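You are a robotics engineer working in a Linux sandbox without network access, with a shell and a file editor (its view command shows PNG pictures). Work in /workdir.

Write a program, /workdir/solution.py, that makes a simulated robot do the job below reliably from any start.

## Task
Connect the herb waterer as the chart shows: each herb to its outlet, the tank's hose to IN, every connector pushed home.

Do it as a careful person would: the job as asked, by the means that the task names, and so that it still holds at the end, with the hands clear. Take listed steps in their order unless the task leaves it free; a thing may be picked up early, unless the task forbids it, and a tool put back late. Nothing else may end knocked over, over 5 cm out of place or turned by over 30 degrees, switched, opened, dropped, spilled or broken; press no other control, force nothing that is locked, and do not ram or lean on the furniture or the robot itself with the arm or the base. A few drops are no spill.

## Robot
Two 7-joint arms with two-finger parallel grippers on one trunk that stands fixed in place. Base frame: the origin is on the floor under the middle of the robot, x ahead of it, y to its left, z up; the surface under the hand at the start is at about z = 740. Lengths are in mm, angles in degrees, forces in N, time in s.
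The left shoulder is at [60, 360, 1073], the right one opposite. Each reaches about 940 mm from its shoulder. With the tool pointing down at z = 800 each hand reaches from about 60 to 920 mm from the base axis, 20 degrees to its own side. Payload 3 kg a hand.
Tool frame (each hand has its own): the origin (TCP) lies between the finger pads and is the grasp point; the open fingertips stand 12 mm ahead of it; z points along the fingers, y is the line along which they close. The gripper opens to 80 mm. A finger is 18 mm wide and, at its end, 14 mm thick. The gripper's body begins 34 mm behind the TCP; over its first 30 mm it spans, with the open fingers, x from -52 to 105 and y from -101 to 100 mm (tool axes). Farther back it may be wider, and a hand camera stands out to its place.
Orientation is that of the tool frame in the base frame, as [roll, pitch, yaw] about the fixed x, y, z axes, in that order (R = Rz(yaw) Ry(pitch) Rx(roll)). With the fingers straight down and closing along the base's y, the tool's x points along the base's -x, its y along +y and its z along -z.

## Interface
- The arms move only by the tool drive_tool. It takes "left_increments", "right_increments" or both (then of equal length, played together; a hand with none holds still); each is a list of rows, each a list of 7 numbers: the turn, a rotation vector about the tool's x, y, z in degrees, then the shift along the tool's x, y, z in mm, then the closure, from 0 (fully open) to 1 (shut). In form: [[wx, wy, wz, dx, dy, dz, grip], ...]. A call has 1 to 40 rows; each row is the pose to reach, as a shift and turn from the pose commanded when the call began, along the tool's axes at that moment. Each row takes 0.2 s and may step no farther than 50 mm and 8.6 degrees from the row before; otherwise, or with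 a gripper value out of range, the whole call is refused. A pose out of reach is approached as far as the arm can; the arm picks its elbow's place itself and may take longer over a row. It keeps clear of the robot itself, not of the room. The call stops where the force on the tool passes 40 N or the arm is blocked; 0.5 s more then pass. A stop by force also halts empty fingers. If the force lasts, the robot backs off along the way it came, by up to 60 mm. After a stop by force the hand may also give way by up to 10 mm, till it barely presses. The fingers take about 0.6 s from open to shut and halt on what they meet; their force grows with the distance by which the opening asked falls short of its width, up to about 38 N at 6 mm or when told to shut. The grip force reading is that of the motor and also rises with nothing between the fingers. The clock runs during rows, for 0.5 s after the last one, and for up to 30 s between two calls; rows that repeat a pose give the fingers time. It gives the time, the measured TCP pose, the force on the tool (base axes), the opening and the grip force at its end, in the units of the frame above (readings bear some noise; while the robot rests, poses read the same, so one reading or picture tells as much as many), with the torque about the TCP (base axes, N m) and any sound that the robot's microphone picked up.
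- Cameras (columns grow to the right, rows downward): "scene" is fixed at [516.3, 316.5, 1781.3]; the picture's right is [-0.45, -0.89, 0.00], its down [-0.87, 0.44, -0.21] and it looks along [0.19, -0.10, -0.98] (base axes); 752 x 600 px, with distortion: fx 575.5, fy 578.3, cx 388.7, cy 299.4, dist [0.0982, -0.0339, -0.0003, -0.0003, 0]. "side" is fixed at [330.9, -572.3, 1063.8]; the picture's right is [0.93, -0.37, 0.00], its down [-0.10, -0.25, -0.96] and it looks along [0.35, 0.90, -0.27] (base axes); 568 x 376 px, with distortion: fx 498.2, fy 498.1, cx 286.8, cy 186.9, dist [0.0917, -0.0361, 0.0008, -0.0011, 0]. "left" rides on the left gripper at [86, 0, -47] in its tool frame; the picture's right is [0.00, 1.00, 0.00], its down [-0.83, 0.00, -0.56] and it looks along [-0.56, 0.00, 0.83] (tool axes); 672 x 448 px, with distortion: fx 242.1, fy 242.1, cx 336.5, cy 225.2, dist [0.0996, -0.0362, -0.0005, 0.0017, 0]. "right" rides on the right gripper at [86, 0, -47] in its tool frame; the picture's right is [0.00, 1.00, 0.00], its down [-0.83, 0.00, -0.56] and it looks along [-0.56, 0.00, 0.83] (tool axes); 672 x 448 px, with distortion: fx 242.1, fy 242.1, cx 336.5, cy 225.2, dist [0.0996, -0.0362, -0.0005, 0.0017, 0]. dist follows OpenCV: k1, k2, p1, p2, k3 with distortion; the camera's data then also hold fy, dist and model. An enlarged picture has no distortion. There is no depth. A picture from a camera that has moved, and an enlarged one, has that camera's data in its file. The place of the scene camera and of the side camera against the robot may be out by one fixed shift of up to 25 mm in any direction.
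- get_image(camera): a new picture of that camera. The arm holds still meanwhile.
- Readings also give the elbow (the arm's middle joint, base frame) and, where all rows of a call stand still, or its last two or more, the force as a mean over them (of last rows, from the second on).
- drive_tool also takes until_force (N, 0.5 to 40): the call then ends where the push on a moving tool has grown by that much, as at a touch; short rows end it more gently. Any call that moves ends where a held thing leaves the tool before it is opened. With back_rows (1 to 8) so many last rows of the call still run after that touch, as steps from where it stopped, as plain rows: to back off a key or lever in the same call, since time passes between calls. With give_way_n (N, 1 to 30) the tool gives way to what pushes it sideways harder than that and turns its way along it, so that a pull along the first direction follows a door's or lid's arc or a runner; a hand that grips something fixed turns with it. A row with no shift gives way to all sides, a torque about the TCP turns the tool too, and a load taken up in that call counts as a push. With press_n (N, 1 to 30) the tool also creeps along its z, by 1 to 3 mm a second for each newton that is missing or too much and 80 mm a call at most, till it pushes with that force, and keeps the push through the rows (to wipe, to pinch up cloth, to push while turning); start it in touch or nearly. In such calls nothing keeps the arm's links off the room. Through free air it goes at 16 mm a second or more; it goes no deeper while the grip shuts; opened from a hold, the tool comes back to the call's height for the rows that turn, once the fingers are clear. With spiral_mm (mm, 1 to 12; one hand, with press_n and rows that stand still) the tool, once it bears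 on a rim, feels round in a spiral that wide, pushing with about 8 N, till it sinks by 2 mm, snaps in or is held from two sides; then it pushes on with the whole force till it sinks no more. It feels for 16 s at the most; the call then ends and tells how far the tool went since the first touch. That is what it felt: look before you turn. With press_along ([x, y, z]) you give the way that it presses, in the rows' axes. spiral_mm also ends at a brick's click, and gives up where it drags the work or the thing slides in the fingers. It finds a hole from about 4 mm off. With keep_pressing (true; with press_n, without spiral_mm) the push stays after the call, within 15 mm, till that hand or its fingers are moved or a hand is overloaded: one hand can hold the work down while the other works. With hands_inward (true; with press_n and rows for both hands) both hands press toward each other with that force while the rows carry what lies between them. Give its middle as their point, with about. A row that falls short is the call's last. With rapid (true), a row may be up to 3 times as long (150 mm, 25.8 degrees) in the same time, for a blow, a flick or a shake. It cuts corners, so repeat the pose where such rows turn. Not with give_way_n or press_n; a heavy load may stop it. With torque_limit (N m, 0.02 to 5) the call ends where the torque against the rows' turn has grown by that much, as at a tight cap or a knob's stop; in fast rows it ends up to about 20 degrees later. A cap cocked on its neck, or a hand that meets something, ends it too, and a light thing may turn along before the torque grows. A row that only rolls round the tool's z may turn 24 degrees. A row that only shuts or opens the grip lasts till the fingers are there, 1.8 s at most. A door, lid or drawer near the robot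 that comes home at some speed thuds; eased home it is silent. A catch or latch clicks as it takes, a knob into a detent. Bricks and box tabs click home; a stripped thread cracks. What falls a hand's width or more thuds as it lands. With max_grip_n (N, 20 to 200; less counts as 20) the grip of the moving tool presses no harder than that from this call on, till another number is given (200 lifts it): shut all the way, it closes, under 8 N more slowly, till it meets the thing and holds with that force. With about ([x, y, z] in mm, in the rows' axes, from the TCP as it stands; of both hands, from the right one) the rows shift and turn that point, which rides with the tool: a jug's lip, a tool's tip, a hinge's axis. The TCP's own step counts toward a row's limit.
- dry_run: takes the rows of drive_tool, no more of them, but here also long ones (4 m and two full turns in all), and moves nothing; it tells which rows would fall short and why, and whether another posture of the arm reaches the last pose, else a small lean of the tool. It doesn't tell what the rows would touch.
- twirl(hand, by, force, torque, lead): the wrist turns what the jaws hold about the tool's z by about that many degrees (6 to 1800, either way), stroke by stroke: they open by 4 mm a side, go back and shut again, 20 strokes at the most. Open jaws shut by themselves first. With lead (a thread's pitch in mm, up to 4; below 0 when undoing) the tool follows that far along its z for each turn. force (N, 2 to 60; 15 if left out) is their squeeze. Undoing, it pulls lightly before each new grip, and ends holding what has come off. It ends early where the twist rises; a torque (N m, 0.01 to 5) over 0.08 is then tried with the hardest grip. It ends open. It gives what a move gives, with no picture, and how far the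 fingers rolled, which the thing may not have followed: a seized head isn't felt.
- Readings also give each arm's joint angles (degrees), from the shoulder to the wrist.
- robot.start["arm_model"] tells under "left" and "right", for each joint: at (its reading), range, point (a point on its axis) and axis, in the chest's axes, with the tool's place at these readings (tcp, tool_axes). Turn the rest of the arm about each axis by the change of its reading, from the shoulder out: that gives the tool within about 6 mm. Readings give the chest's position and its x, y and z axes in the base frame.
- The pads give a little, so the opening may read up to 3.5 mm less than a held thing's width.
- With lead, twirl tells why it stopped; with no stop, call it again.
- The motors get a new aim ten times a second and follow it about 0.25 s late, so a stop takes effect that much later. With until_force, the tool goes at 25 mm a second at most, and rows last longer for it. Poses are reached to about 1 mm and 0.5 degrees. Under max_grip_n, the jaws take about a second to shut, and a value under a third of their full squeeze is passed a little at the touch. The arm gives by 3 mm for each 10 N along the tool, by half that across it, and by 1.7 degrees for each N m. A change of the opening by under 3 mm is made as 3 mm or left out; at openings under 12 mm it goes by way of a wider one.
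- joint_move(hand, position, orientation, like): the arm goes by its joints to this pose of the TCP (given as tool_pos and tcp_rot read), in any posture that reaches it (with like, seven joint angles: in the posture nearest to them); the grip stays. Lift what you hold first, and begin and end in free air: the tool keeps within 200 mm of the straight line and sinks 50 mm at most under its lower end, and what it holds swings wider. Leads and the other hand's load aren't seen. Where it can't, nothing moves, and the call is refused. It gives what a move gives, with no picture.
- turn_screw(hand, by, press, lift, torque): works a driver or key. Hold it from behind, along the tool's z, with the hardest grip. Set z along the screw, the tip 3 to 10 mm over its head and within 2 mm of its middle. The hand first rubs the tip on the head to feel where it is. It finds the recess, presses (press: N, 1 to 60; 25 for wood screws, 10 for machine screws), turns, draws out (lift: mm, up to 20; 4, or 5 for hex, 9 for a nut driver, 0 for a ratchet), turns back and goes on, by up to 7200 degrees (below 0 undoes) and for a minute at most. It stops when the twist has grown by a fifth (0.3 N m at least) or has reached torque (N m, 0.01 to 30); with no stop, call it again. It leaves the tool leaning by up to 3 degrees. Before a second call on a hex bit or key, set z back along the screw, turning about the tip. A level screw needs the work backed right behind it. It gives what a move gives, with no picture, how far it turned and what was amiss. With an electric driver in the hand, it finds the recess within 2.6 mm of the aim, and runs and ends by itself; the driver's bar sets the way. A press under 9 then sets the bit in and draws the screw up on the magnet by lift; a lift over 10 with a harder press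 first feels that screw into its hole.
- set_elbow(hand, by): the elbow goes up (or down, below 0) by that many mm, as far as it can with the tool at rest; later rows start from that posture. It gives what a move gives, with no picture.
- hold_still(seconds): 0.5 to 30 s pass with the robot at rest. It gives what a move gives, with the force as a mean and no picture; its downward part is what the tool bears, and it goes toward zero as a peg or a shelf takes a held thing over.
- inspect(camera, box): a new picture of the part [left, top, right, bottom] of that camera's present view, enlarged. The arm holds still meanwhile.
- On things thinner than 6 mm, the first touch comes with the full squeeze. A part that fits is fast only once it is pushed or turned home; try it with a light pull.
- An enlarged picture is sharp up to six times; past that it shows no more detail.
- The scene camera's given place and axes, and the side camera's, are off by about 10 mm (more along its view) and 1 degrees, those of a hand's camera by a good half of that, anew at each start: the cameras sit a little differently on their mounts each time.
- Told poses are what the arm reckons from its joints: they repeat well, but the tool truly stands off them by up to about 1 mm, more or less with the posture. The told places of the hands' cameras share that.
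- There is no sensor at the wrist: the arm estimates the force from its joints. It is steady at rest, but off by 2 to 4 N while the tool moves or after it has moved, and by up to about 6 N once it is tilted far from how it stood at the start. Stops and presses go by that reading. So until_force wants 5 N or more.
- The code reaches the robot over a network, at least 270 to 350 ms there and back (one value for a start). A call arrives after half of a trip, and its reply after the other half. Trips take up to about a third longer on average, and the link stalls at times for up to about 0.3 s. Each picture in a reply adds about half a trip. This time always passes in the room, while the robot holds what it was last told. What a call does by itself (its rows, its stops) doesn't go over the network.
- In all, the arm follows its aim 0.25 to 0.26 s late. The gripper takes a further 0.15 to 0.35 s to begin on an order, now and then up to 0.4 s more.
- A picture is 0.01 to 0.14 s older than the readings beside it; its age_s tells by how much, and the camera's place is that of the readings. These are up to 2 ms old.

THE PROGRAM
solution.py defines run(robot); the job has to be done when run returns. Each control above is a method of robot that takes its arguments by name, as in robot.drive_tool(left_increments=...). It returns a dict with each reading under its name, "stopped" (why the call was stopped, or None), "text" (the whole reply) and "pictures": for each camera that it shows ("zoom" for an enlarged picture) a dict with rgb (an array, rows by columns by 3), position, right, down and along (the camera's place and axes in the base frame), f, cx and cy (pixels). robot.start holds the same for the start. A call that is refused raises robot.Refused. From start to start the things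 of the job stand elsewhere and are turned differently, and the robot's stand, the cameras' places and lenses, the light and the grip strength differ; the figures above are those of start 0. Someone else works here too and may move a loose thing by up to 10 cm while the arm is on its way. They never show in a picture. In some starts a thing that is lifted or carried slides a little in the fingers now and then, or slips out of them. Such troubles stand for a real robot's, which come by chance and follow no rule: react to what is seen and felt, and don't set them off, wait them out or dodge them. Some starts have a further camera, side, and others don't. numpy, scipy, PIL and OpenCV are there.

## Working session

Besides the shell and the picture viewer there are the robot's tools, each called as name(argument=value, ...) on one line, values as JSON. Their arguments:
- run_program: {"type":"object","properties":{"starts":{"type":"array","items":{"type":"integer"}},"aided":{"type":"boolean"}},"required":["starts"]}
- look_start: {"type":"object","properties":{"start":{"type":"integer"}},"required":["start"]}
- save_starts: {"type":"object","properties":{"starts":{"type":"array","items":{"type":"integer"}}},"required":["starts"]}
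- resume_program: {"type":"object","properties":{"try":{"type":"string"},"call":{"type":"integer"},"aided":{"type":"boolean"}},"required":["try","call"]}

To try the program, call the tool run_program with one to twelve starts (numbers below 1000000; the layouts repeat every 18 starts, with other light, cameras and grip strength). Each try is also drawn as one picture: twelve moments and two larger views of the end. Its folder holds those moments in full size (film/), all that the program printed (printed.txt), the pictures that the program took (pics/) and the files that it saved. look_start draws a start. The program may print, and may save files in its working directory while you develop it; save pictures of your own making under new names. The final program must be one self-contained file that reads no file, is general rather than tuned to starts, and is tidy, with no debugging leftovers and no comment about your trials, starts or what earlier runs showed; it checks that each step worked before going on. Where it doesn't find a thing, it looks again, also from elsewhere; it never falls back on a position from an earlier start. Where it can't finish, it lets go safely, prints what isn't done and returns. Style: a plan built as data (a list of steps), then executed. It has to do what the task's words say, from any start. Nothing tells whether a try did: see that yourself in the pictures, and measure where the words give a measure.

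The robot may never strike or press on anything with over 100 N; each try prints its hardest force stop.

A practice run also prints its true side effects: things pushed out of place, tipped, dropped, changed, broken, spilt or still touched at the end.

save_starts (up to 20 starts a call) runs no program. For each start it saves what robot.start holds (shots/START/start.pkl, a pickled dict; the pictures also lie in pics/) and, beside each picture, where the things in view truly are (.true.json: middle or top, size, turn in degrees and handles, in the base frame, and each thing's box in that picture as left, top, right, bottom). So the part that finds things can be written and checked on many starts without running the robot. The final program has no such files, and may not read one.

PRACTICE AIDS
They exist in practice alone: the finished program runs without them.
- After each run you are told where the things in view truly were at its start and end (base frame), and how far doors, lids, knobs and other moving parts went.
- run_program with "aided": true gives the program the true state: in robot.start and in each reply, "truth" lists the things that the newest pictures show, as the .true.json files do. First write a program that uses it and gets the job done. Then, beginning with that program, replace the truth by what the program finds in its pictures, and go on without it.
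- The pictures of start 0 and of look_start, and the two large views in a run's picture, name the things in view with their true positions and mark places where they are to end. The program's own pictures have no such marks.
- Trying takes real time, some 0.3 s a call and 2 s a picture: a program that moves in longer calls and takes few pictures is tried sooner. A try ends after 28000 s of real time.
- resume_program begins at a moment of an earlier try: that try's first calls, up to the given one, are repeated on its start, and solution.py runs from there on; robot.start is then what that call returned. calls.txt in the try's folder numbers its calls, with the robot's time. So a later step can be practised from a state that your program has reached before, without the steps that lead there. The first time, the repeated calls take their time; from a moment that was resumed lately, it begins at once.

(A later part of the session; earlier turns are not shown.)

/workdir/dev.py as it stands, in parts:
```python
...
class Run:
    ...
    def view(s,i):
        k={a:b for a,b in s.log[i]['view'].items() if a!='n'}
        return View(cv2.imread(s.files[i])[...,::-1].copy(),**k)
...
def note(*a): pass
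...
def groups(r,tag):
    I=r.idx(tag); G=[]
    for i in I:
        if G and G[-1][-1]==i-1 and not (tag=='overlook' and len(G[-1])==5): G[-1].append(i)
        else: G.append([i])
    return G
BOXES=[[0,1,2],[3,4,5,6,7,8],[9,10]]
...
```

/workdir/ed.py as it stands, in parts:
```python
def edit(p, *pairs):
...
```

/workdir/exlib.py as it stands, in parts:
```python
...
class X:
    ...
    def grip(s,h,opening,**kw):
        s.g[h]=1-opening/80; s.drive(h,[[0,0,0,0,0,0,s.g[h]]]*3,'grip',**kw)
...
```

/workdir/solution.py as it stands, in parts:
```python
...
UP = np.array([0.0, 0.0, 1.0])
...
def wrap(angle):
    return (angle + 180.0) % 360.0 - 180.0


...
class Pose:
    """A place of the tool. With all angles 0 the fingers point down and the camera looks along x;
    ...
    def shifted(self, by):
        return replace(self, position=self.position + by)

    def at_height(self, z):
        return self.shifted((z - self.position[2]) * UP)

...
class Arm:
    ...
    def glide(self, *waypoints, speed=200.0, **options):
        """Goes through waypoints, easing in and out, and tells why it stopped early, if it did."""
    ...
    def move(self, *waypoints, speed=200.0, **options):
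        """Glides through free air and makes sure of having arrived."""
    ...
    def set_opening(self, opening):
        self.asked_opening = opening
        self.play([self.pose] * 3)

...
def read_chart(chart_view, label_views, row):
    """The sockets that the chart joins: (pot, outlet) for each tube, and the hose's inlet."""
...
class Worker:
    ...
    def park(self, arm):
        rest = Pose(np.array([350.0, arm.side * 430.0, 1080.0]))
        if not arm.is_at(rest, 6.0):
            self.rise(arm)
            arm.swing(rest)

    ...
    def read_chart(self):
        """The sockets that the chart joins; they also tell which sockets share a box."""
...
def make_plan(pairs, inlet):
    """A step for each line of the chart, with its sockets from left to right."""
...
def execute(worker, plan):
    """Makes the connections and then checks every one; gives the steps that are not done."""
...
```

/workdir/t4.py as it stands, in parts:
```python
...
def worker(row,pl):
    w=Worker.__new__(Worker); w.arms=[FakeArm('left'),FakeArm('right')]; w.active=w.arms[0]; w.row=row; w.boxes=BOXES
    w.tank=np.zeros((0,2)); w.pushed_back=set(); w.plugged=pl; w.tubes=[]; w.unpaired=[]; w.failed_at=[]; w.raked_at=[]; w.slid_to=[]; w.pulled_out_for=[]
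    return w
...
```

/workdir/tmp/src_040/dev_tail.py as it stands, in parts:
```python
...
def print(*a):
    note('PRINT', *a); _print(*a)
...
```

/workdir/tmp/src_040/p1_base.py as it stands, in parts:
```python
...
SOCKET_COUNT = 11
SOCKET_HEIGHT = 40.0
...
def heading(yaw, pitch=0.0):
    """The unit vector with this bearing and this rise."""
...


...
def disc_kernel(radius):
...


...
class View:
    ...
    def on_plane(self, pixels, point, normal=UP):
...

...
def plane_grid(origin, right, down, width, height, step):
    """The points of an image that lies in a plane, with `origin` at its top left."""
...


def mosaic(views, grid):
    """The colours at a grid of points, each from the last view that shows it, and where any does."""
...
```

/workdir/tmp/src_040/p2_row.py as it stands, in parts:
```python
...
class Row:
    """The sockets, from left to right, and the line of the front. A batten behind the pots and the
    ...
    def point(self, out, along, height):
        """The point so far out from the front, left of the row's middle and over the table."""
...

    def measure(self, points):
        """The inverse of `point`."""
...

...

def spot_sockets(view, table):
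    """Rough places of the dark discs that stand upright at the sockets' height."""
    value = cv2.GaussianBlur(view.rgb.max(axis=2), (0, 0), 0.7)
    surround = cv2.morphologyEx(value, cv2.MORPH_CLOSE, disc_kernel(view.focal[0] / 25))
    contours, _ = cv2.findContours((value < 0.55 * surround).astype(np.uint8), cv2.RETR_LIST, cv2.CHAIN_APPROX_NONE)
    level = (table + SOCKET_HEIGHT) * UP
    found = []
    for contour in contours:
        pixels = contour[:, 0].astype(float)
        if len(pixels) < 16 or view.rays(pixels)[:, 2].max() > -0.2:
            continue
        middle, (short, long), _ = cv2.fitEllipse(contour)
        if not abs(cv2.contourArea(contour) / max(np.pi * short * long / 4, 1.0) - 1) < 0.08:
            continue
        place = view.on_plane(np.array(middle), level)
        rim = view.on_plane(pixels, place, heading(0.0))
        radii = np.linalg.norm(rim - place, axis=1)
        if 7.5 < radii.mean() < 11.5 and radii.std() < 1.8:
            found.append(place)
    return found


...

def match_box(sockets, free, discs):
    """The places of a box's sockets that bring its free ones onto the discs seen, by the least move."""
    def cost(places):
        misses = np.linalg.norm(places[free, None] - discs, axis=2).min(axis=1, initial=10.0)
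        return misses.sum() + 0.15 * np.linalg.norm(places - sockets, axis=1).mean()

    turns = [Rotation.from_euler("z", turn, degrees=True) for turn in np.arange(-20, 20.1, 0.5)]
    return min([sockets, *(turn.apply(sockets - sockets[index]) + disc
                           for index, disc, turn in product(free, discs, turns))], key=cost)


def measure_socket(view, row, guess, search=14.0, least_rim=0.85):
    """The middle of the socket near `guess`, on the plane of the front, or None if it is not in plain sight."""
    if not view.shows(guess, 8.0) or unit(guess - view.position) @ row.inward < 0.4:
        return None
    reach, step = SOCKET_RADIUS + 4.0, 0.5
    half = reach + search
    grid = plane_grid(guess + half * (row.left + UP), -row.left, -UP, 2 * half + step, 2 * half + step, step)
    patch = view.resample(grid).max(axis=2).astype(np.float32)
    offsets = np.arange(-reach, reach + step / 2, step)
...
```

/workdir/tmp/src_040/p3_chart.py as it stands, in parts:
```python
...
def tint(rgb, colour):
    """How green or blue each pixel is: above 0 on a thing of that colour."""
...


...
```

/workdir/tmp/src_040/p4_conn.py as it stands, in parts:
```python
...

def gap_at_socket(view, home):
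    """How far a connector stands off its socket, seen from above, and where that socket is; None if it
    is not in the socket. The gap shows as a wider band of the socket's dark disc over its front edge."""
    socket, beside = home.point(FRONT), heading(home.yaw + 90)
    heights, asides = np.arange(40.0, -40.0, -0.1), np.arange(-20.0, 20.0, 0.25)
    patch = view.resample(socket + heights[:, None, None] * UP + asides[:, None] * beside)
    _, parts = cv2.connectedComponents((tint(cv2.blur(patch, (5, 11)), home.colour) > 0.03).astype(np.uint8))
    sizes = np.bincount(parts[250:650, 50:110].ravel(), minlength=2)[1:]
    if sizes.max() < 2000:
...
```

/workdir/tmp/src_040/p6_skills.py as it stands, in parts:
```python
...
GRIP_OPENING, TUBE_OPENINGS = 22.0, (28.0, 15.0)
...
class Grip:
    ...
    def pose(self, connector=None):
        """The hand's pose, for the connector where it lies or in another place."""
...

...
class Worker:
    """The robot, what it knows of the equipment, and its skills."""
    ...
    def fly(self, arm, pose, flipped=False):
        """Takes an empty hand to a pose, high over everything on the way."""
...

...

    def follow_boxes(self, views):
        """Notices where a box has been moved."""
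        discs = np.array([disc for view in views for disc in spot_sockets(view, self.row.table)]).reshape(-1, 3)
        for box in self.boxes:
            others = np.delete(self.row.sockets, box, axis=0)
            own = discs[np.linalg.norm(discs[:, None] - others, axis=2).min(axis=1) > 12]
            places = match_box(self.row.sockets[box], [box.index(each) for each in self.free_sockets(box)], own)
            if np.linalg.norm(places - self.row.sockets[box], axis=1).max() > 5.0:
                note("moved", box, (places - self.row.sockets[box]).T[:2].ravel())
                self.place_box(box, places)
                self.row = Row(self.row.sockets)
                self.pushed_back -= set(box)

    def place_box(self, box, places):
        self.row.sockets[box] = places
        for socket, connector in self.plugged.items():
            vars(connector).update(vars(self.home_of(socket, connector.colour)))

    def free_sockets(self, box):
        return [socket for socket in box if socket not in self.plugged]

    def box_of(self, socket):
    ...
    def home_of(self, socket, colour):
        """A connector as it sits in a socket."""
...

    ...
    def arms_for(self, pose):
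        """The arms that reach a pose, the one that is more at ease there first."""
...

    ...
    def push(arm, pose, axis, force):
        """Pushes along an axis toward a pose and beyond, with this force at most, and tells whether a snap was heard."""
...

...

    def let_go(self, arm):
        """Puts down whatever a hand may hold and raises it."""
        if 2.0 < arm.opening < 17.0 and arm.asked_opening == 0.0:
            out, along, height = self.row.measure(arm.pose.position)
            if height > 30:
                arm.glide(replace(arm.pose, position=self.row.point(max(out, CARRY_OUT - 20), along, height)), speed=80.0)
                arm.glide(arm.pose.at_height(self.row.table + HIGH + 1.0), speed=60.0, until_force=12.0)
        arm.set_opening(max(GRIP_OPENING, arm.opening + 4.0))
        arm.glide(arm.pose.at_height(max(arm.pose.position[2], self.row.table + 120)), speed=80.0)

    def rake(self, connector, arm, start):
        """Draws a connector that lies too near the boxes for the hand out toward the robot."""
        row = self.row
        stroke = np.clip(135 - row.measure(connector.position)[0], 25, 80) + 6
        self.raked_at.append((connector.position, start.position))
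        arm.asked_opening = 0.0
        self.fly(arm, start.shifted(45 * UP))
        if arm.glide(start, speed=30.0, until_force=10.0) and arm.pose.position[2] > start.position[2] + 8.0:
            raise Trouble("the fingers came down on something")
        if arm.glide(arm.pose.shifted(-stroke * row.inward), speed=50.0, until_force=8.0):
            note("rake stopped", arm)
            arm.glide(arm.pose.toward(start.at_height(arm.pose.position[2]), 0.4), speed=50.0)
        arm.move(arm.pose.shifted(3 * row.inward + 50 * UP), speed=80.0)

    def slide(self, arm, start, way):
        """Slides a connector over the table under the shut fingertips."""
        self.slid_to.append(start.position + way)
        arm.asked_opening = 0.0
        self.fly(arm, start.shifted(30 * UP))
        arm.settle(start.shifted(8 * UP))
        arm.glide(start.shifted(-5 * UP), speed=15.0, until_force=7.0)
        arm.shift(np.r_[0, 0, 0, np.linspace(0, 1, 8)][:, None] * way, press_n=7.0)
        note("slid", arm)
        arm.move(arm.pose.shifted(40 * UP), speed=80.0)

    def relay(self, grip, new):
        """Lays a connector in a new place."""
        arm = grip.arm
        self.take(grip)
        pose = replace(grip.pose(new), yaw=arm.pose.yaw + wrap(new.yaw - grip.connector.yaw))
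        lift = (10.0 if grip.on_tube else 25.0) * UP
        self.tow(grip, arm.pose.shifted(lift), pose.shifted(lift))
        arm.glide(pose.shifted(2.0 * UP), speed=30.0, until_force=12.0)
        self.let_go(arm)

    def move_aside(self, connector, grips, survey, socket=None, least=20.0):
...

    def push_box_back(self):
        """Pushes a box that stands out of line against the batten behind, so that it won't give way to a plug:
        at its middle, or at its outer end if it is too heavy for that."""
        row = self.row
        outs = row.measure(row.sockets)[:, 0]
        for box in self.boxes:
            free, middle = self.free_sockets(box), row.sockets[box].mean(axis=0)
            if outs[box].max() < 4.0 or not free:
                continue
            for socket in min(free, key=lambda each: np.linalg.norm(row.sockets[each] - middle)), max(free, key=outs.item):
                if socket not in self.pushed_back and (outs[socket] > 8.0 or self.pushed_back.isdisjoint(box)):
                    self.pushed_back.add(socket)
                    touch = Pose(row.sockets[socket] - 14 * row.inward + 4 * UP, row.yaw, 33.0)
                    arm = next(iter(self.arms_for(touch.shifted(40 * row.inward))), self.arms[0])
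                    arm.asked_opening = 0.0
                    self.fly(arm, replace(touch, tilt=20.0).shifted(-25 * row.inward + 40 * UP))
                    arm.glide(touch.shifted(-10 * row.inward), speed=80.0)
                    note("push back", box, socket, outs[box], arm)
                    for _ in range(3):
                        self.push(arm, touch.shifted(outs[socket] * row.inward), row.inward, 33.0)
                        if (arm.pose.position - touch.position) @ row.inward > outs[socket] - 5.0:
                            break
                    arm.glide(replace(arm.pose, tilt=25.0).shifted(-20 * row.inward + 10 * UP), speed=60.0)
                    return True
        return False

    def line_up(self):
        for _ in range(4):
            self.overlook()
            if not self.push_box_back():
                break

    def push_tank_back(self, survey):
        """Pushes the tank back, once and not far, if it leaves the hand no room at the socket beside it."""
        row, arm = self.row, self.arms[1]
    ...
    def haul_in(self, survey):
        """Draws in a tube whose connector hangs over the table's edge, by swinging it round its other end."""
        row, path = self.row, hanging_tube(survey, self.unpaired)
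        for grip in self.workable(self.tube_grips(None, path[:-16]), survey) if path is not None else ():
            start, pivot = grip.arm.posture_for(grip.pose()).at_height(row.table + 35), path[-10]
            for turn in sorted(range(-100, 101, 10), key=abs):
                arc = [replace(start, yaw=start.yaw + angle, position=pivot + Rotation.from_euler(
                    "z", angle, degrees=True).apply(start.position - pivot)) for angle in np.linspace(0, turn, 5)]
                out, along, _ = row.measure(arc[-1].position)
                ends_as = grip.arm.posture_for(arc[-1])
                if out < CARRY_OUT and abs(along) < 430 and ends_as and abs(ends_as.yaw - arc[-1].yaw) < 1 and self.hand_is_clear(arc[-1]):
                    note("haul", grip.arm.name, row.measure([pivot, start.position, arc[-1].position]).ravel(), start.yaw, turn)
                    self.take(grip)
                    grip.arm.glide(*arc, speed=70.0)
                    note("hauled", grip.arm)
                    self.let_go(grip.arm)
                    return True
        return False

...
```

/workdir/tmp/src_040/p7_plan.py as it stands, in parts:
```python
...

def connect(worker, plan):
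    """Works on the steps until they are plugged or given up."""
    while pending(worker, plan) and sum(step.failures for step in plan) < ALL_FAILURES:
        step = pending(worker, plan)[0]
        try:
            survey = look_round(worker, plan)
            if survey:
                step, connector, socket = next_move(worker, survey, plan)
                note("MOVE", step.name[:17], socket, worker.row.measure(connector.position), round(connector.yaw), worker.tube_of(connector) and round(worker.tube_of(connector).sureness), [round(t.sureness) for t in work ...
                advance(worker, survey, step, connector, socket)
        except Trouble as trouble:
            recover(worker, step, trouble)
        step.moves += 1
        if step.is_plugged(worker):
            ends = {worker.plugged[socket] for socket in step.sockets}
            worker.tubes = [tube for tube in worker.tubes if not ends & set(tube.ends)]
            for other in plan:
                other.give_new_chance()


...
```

```bash
cd /workdir && cat > /tmp/e1.py <<'EOF'
from ed import edit
edit('src/p2_row.py',
('''def spot_sockets(view, table):
    """Rough places of the dark discs that stand upright at the sockets' height."""''',
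'''def spot_sockets(view, table, yaws=(0.0,)):
    """Rough places of the dark discs that stand upright at the sockets' height and face one of these ways."""'''),
('''        rim = view.on_plane(pixels, place, heading(0.0))
        radii = np.linalg.norm(rim - place, axis=1)
        if 7.5 < radii.mean() < 11.5 and radii.std() < 1.8:
            found.append(place)
    return found
''','''        radii = np.linalg.norm([view.on_plane(pixels, place, heading(yaw)) - place for yaw in yaws], axis=2)
        if np.any((np.abs(radii.mean(axis=1) - 9.5) < 2.0) & (radii.std(axis=1) < 1.8)):
            found.append(place)
    return found
'''),
(('def match_box(', 'def measure_socket('), '''def match_box(sockets, marks, sightings):
    """The places of a box's sockets after the least move that brings each one's mark, which is its disc
    or its connector, onto a sighting of that kind."""
    points = np.vstack([marks, sockets])
    turns = Rotation.from_euler("z", np.arange(-45, 45.1, 0.5)[:, None], degrees=True).as_matrix()
    trials = np.vstack([[points], *((points - mark) @ turns + place
                                    for mark, seen in zip(marks, sightings) for place in seen)])
    misses = sum(np.linalg.norm(trials[:, index, None] - seen, axis=2).min(axis=1, initial=10.0)
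                 for index, seen in enumerate(sightings))
    moves = np.linalg.norm(trials - points, axis=2).mean(axis=1)
    return trials[np.argmin(misses + 0.12 * moves), len(marks):]


'''))
edit('src/p4_conn.py',
('def gap_at_socket(', '''def spot_bodies(views, row, colour):
    """Where the connectors of a colour that are in sight would be if they were at the sockets' height."""
    grid = plane_grid(row.point(-20, 580, SOCKET_HEIGHT), -row.left, -row.inward, 1160, 200, 1.0)
    coloured = tint(cv2.GaussianBlur(mosaic(views, grid)[0], (0, 0), 0.7), colour) > 0
    bodies = cv2.morphologyEx(coloured.astype(np.uint8), cv2.MORPH_OPEN, disc_kernel(5))
    _, _, sizes, middles = cv2.connectedComponentsWithStats(bodies)
    return grid[0, 0] - middles[np.abs(sizes[:, cv2.CC_STAT_AREA] - 550) < 300] @ [row.left, row.inward]


def gap_at_socket('''))
edit('src/p6_skills.py',
(('    def follow_boxes(', '    def place_box('), '''    def follow_boxes(self, views):
        """Notices where a box has been moved, by its free sockets and its plugged connectors."""
        row = self.row
        discs = np.array([disc for view in views for disc in spot_sockets(view, row.table, range(-45, 46, 15))
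                          if row.measure(disc)[0] > -15]).reshape(-1, 3)
        bodies = {colour: spot_bodies(views, row, colour) for colour in ("green", "blue")}
        marks, sightings = row.sockets.copy(), [discs] * SOCKET_COUNT
        for socket, connector in self.plugged.items():
            marks[socket], sightings[socket] = connector.position, bodies[connector.colour]
        for box in self.boxes:
            others = np.delete(marks, box, axis=0)
            own = [seen[np.linalg.norm(seen[:, None] - others, axis=2).min(axis=1) > 12]
                   for seen in (sightings[socket] for socket in box)]
            places = match_box(self.row.sockets[box], marks[box], own)
            if np.linalg.norm(places - self.row.sockets[box], axis=1).max() > 5.0:
                note("moved", box, (places - self.row.sockets[box]).T[:2].ravel())
                self.place_box(box, places)
                self.row = Row(self.row.sockets)
                self.pushed_back -= set(box)

'''))
EOF
PYTHONPATH=. python /tmp/e1.py; cat t4.py | head -30
cat > t13.py <<'EOF'
from dev import *
import dev
# box following on every logged survey, starting from the model the run had then
runs=sorted(d for a in sys.argv[1:] for d in glob.glob('runs/'+a+'*'))
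for d in runs:
    try: r=Run(d); G=groups(r,'overlook')
    except Exception as e: continue
    offs=[];miss=0;n=0
    for k,g in enumerate(G):
        e=r.log[g[0]]
        if 'sockets' not in e or len(g)<5: continue
        w=Worker.__new__(Worker); w.row=Row(e['sockets'].copy()); w.boxes=BOXES; w.pushed_back=set(); w.plugged={}
        w.plugged={s:w.home_of(s,c) for s,c in e['plugged'].items()}
        views=[r.view(i) for i in g]
        for s,c in w.plugged.items():
            b=spot_bodies(views,w.row,c.colour); n+=1
            dd=np.linalg.norm(b-c.position,axis=1)
            if len(dd) and dd.min()<8: offs.append((b[dd.argmin()]-c.position)[:2])
            else: miss+=1
        old=w.row.sockets.copy(); w.follow_boxes(views)
        nxt=r.log[min(g[-1]+1,len(r.log)-1)]['sockets']
        if np.abs(w.row.sockets-nxt).max()>2: print(' ',d,k,'new',(w.row.sockets-old)[:,0],(w.row.sockets-old)[:,1],'run',np.abs(nxt-old).max())
    if offs: print(d,len(G),'missed',miss,'of',n,'off',np.mean(offs,0),np.abs(offs).max(0))
EOF
time python t13.py 040 039
```

```text
from dev import *
class FakeArm(Arm):
    def __init__(s,name): s.name=name; s.side=SIDE[name]
def worker(row,pl):
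    w=Worker.__new__(Worker); w.arms=[FakeArm('left'),FakeArm('right')]; w.active=w.arms[0]; w.row=row; w.boxes=BOXES
    w.tank=np.zeros((0,2)); w.pushed_back=set(); w.plugged=pl; w.tubes=[]; w.unpaired=[]; w.failed_at=[]; w.raked_at=[]; w.slid_to=[]; w.pulled_out_for=[]
    return w
import dev
dev.note=lambda *a: print('   ',*a)
def decide(r,k,tubes=(),draw=None):
    views,row,pl=state(r,k); w=worker(row,pl); w.tubes=list(tubes)
    plan=make_plan(PAIRS,8)
    t=time.time()
    w.overlook=lambda: views; S=w.survey([s for st in plan if st.colour=='green' and not st.is_plugged(w) for s in st.sockets])
    print(k,'plugged',list(pl),'n',len(S.connectors),'edge',round(S.edge),'sure',[round(t.sureness) for t in w.tubes],'unp',len(w.unpaired),'tank',S.tank.max(axis=0,initial=-999),'t %.1f'%(time.time()-t))
    p=hanging_tube(S,w.unpaired)
    if p is not None: print('   hanging',len(p),row.measure(p[[0,-1]]).ravel())
    steps=sorted([s for s in plan if not s.is_plugged(w)],key=lambda step: step.colour == "green" and not set(step.sockets) & set(w.plugged))
    t=time.time()
    c=None
    try:
        if steps:
            step,c,sock=next_move(w,S,plan)
            g=w.direct_grip(c,sock,S)
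            print('   ->',step.name[:18],sock,row.measure(c.position),round(c.yaw),g and (g.arm.name,g.rise),'t %.1f'%(time.time()-t))
    except Trouble as e: print('   T',e)
    if draw is not None:
        im=draw_survey(S,1.0)
        for j,tb in enumerate(w.tubes):
            cv2.polylines(im,[np.round(S.pixels(tb.points)).astype(np.int32)],False,[(255,0,0),(0,255,255),(255,128,0),(255,255,255),(0,128,255),(0,255,0)][j],1)
runs/039_start111 8 missed 0 of 62 off [-0.   1.1] [2.2 3.4]
  runs/040_start219 11 new [   0.     0.     0.  -119.6  -99.   -78.4  -57.8  -37.2  -11.    -4.   -17.9] [  0.    0.    0.  -36.4 -30.2 -24.  -17.7 -11.4  -3.5   7.7   8.7] run 7.692276455766091
  runs/040_start219 12 new [   0.     0.     0.  -120.3  -99.5  -78.6  -57.7  -36.8  -10.4    0.7  -14.1] [  0.    0.    0.  -36.1 -29.6 -23.3 -16.8 -10.3  -2.2  -1.7  -1.1] run 0.0
  runs/040_start219 13 new [   0.     0.     0.  -118.8  -98.2  -77.6  -57.   -36.4  -10.3    1.9  -13.8] [  0.    0.    0.  -36.  -29.8 -23.6 -17.3 -11.1  -3.1  -1.8  -1.1] run 0.0
  runs/040_start219 14 new [   0.     0.     0.  -118.9  -98.4  -77.7  -57.2  -36.5  -10.4    1.   -13.9] [  0.    0.    0.  -35.6 -29.3 -23.1 -16.8 -10.6  -2.7  -1.4  -0.8] run 0.0
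  runs/040_start219 15 new [   0.     0.     0.  -119.4  -98.3  -77.1  -56.   -34.8   -8.     1.4  -13.4] [  0.    0.    0.  -36.2 -29.6 -23.  -16.4  -9.7  -1.4  -2.4  -1.8] run 0.0
  runs/040_start219 16 new [   0.     0.     0.  -118.9  -98.   -77.1  -56.2  -35.3   -8.9    0.9  -14. ] [  0.    0.    0.  -35.7 -29.3 -22.9 -16.4 -10.   -1.9  -2.4  -1.8] run 0.0
  runs/040_start219 17 new [   0.     0.     0.  -119.   -98.1  -77.2  -56.4  -35.5   -9.     1.1  -13.7] [  0.    0.    0.  -36.  -29.6 -23.2 -16.7 -10.3  -2.1  -1.6  -1. ] run 0.0
  runs/040_start219 18 new [   0.     0.     0.  -119.4  -98.2  -77.1  -55.9  -34.8   -8.     1.4  -13.5] [  0.    0.    0.  -36.1 -29.5 -22.9 -16.3  -9.6  -1.3  -2.3  -1.7] run 0.0
  runs/040_start219 19 new [   0.     0.     0.  -119.6  -98.5  -77.3  -56.2  -35.    -8.2    1.2  -13.6] [  0.    0.    0.  -36.  -29.4 -22.8 -16.2  -9.5  -1.2  -2.   -1.4] run 0.0
  runs/040_start219 20 new [   0.     0.     0.  -119.2  -98.3  -77.4  -56.5  -35.7   -9.2    1.   -13.8] [  0.    0.    0.  -36.6 -30.1 -23.8 -17.3 -10.8  -2.7  -2.4  -1.8] run 0.0
  runs/040_start219 21 new [   0.     0.     0.  -118.9  -98.1  -77.2  -56.3  -35.4   -9.     1.   -13.8] [  0.    0.    0.  -36.2 -29.8 -23.4 -17.  -10.5  -2.4  -2.6  -2. ] run 0.0
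  runs/040_start219 22 new [   0.     0.     0.  -119.4  -98.3  -77.1  -56.   -34.8   -8.     1.2  -13.6] [  0.    0.    0.  -36.3 -29.7 -23.1 -16.4  -9.8  -1.4  -2.4  -1.8] run 0.0
  runs/040_start219 23 new [   0.     0.     0.  -119.4  -98.3  -77.1  -55.9  -34.8   -8.     0.9  -14. ] [  0.    0.    0.  -36.5 -29.9 -23.4 -16.7 -10.1  -1.7  -2.3  -1.7] run 0.0
  runs/040_start219 24 new [   0.     0.     0.  -119.7  -98.5  -77.4  -56.2  -35.1   -8.2    0.7  -14.1] [  0.    0.    0.  -39.6 -33.  -26.4 -19.7 -13.1  -4.7  -2.2  -1.6] run 0.0
  runs/040_start219 25 new [   0.     0.     0.  -120.   -98.6  -77.2  -55.8  -34.3   -7.2    0.9  -13.9] [  0.    0.    0.  -39.4 -32.6 -25.8 -19.  -12.2  -3.5  -1.7  -1.1] run 0.0
runs/040_start219 26 missed 60 of 116 off [ 0.  -0.3] [2.5 2.2]
runs/040_start225 21 missed 0 of 100 off [0.9 0.5] [2.3 2.3]
runs/040_start228 16 missed 0 of 64 off [ 1.1 -0.1] [2.8 1.7]
runs/040_start232 17 missed 0 of 70 off [1.1 0.5] [2.5 1.4]
real	2m14.821s
user	1m50.123s
sys	0m27.502s
```

```bash
cd /workdir && cat > /tmp/e2.py <<'EOF'
from ed import edit
edit('src/p6_skills.py',
('''        arm.set_opening(max(GRIP_OPENING, arm.opening + 4.0))
        arm.glide(arm.pose.at_height(max(arm.pose.position[2], self.row.table + 120)), speed=80.0)
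''','''        arm.set_opening(max(GRIP_OPENING, arm.opening + 4.0))
        self.lift_off(arm, came_from or arm.pose)

    def lift_off(self, arm, came_from):
        """Raises an empty hand. It first goes back a little, for a tube that it has pushed clings to the fingers."""
        raised, way = arm.pose.shifted(20 * UP), (came_from.position - arm.pose.position) * [1, 1, 0]
        back = raised.shifted(way * 30 / max(np.linalg.norm(way), 30) + 5 * UP)
        arm.glide(raised, back, back.at_height(max(back.position[2], self.row.table + 120)), speed=80.0)
'''),
('    def let_go(self, arm):','    def let_go(self, arm, came_from=None):'),
('''        arm.move(arm.pose.shifted(3 * row.inward + 50 * UP), speed=80.0)
''','''        self.lift_off(arm, start)
'''),
('''        arm.move(arm.pose.shifted(40 * UP), speed=80.0)

    def relay''','''        self.lift_off(arm, start)

    def relay'''),
('''        arm.glide(pose.shifted(2.0 * UP), speed=30.0, until_force=12.0)
        self.let_go(arm)
''','''        arm.glide(pose.shifted(2.0 * UP), speed=30.0, until_force=12.0)
        self.let_go(arm, grip.pose())
'''),
('''                    self.let_go(grip.arm)
''','''                    self.let_go(grip.arm, arc[-2])
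'''),
(('    def push_box_back(', '    def line_up('), '''    def push_box_back(self):
        """Pushes a box that stands out of line against the batten behind, so that it won't give way to a plug:
        at its middle, or at its outer end if it stands askew or is too heavy for that."""
        row = self.row
        outs = row.measure(row.sockets)[:, 0]
        for box in self.boxes:
            free, middle = self.free_sockets(box), row.sockets[box].mean(axis=0)
            if outs[box].max() < 4.0 or not free:
                continue
            askew = wrap(self.home_of(box[0], None).yaw - row.yaw)
            inner = min(free, key=lambda each: np.linalg.norm(row.sockets[each] - middle))
            for socket in [inner] * (abs(askew) < 6) + [max(free, key=outs.item)]:
                if socket not in self.pushed_back and (outs[socket] > 8.0 or self.pushed_back.isdisjoint(box)):
                    note("push back", box, socket, outs[box], askew)
                    self.pushed_back.add(socket)
                    self.shove(socket, row.yaw + askew - np.clip(askew, -7, 7), min(outs[socket], 45.0))
                    return True
        return False

    def shove(self, socket, yaw, distance):
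        """Pushes a box along a bearing, with the shut fingertips on one of its free sockets."""
        way = heading(yaw)
        touch = Pose(self.row.sockets[socket] - 14 * way + 4 * UP, yaw, 33.0)
        arm = next(iter(self.arms_for(touch.shifted(40 * way))), self.arms[0])
        arm.asked_opening = 0.0
        self.fly(arm, replace(touch, tilt=20.0).shifted(-25 * way + 40 * UP))
        arm.glide(touch.shifted(-10 * way), speed=80.0)
        for _ in range(3):
            self.push(arm, touch.shifted(distance * way), way, 33.0)
            if (arm.pose.position - touch.position) @ way > distance - 5.0:
                break
        arm.glide(replace(arm.pose, tilt=25.0).shifted(-20 * way + 10 * UP), speed=60.0)

'''))
edit('src/p7_plan.py',
('''        connect(worker, plan)
        left_over''','''        connect(worker, plan)
        with suppress(Trouble):
            worker.line_up()
        left_over'''))
EOF
PYTHONPATH=. python /tmp/e2.py; cat > ex.py <<'EOF'
RESUME=('040_start219',311)
EOF
cat src/p*.py src/dev_tail.py exh.py ex.py > solution.py; python -c "import ast;ast.parse(open('solution.py').read())"; (python t13.py 031 035 > tmp/t13.txt 2>&1 &)
```

```text
(no output)
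```

```bash
cd /workdir && cat > ex.py <<'EOF'
RESUME=('040_start219',307)
def EXPERIMENT(robot):
    w=Worker(robot); a,b=w.arms; row=w.row
    a.last_yaw=-79
    a.set_opening(22.0)
    a.glide(a.pose.at_height(row.table+120),speed=80.0)
    print(execute(w, make_plan(*w.read_chart())))
    for arm in w.arms: w.park(arm)
EOF
cat src/p*.py src/dev_tail.py exh.py ex.py > solution.py
```

```text
(no output)
```

resume_program(try="040_start219", call=307, aided=true)

```text
start 219: the program ran to its end; ended at 1208 s after 296 calls; force stops 4, the hardest at 40 N; side effects: none; picture: runs/043_start219/film.png
truly, at the start (base frame, mm): black tube middle [436.0, 13.0, 743.0]; green connector middle [437.0, 310.0, 748.0], turned 168.0 degrees; green connector middle [434.0, -283.0, 748.0], turned 175.0 degrees; black tube middle [466.0, 93.0, 743.0]; green connector middle [444.0, 389.0, 748.0], turned 172.0 degrees; green connector middle [488.0, -203.0, 748.0], turned 180.0 degrees; black tube middle [525.0, -70.0, 743.0]; green connector middle [502.0, 226.0, 748.0], turned 145.0 degrees; green connector middle [554.0, -366.0, 748.0], turned 166.0 degrees; black tube middle [533.0, 90.0, 743.0]; green connector middle [505.0, 385.0, 748.0], turned 164.0 degrees; green connector middle [554.0, -207.0, 748.0], turned 179.0 degrees; black tube middle [614.0, 82.0, 743.0]; green connector middle [626.0, 378.0, 748.0], turned 158.0 degrees; green connector middle [601.0, -215.0, 748.0], turned 103.0 degrees; blue hose middle [601.0, -236.0, 746.0]
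truly, at the end (base frame, mm): black tube middle [516.0, 149.0, 758.0]; green connector middle [668.0, 186.0, 780.0], turned 80.0 degrees; green connector middle [668.0, 104.0, 780.0], turned 162.0 degrees; black tube middle [518.0, -94.0, 757.0]; green connector middle [668.0, -10.0, 780.0], turned -25.0 degrees; green connector middle [667.0, -196.0, 780.0], turned 143.0 degrees; black tube middle [544.0, -94.0, 760.0]; green connector middle [668.0, 66.0, 780.0], turned 27.0 degrees; green connector middle [665.0, -295.0, 780.0], turned 49.0 degrees; black tube middle [535.0, 118.0, 757.0]; green connector middle [668.0, 286.0, 780.0], turned 38.0 degrees; green connector middle [668.0, -48.0, 780.0], turned 138.0 degrees; black tube middle [539.0, 206.0, 756.0]; green connector middle [668.0, 386.0, 780.0], turned -6.0 degrees; green connector middle [667.0, 28.0, 780.0], turned -169.0 degrees; blue hose middle [580.0, -248.0, 754.0]
[]
```

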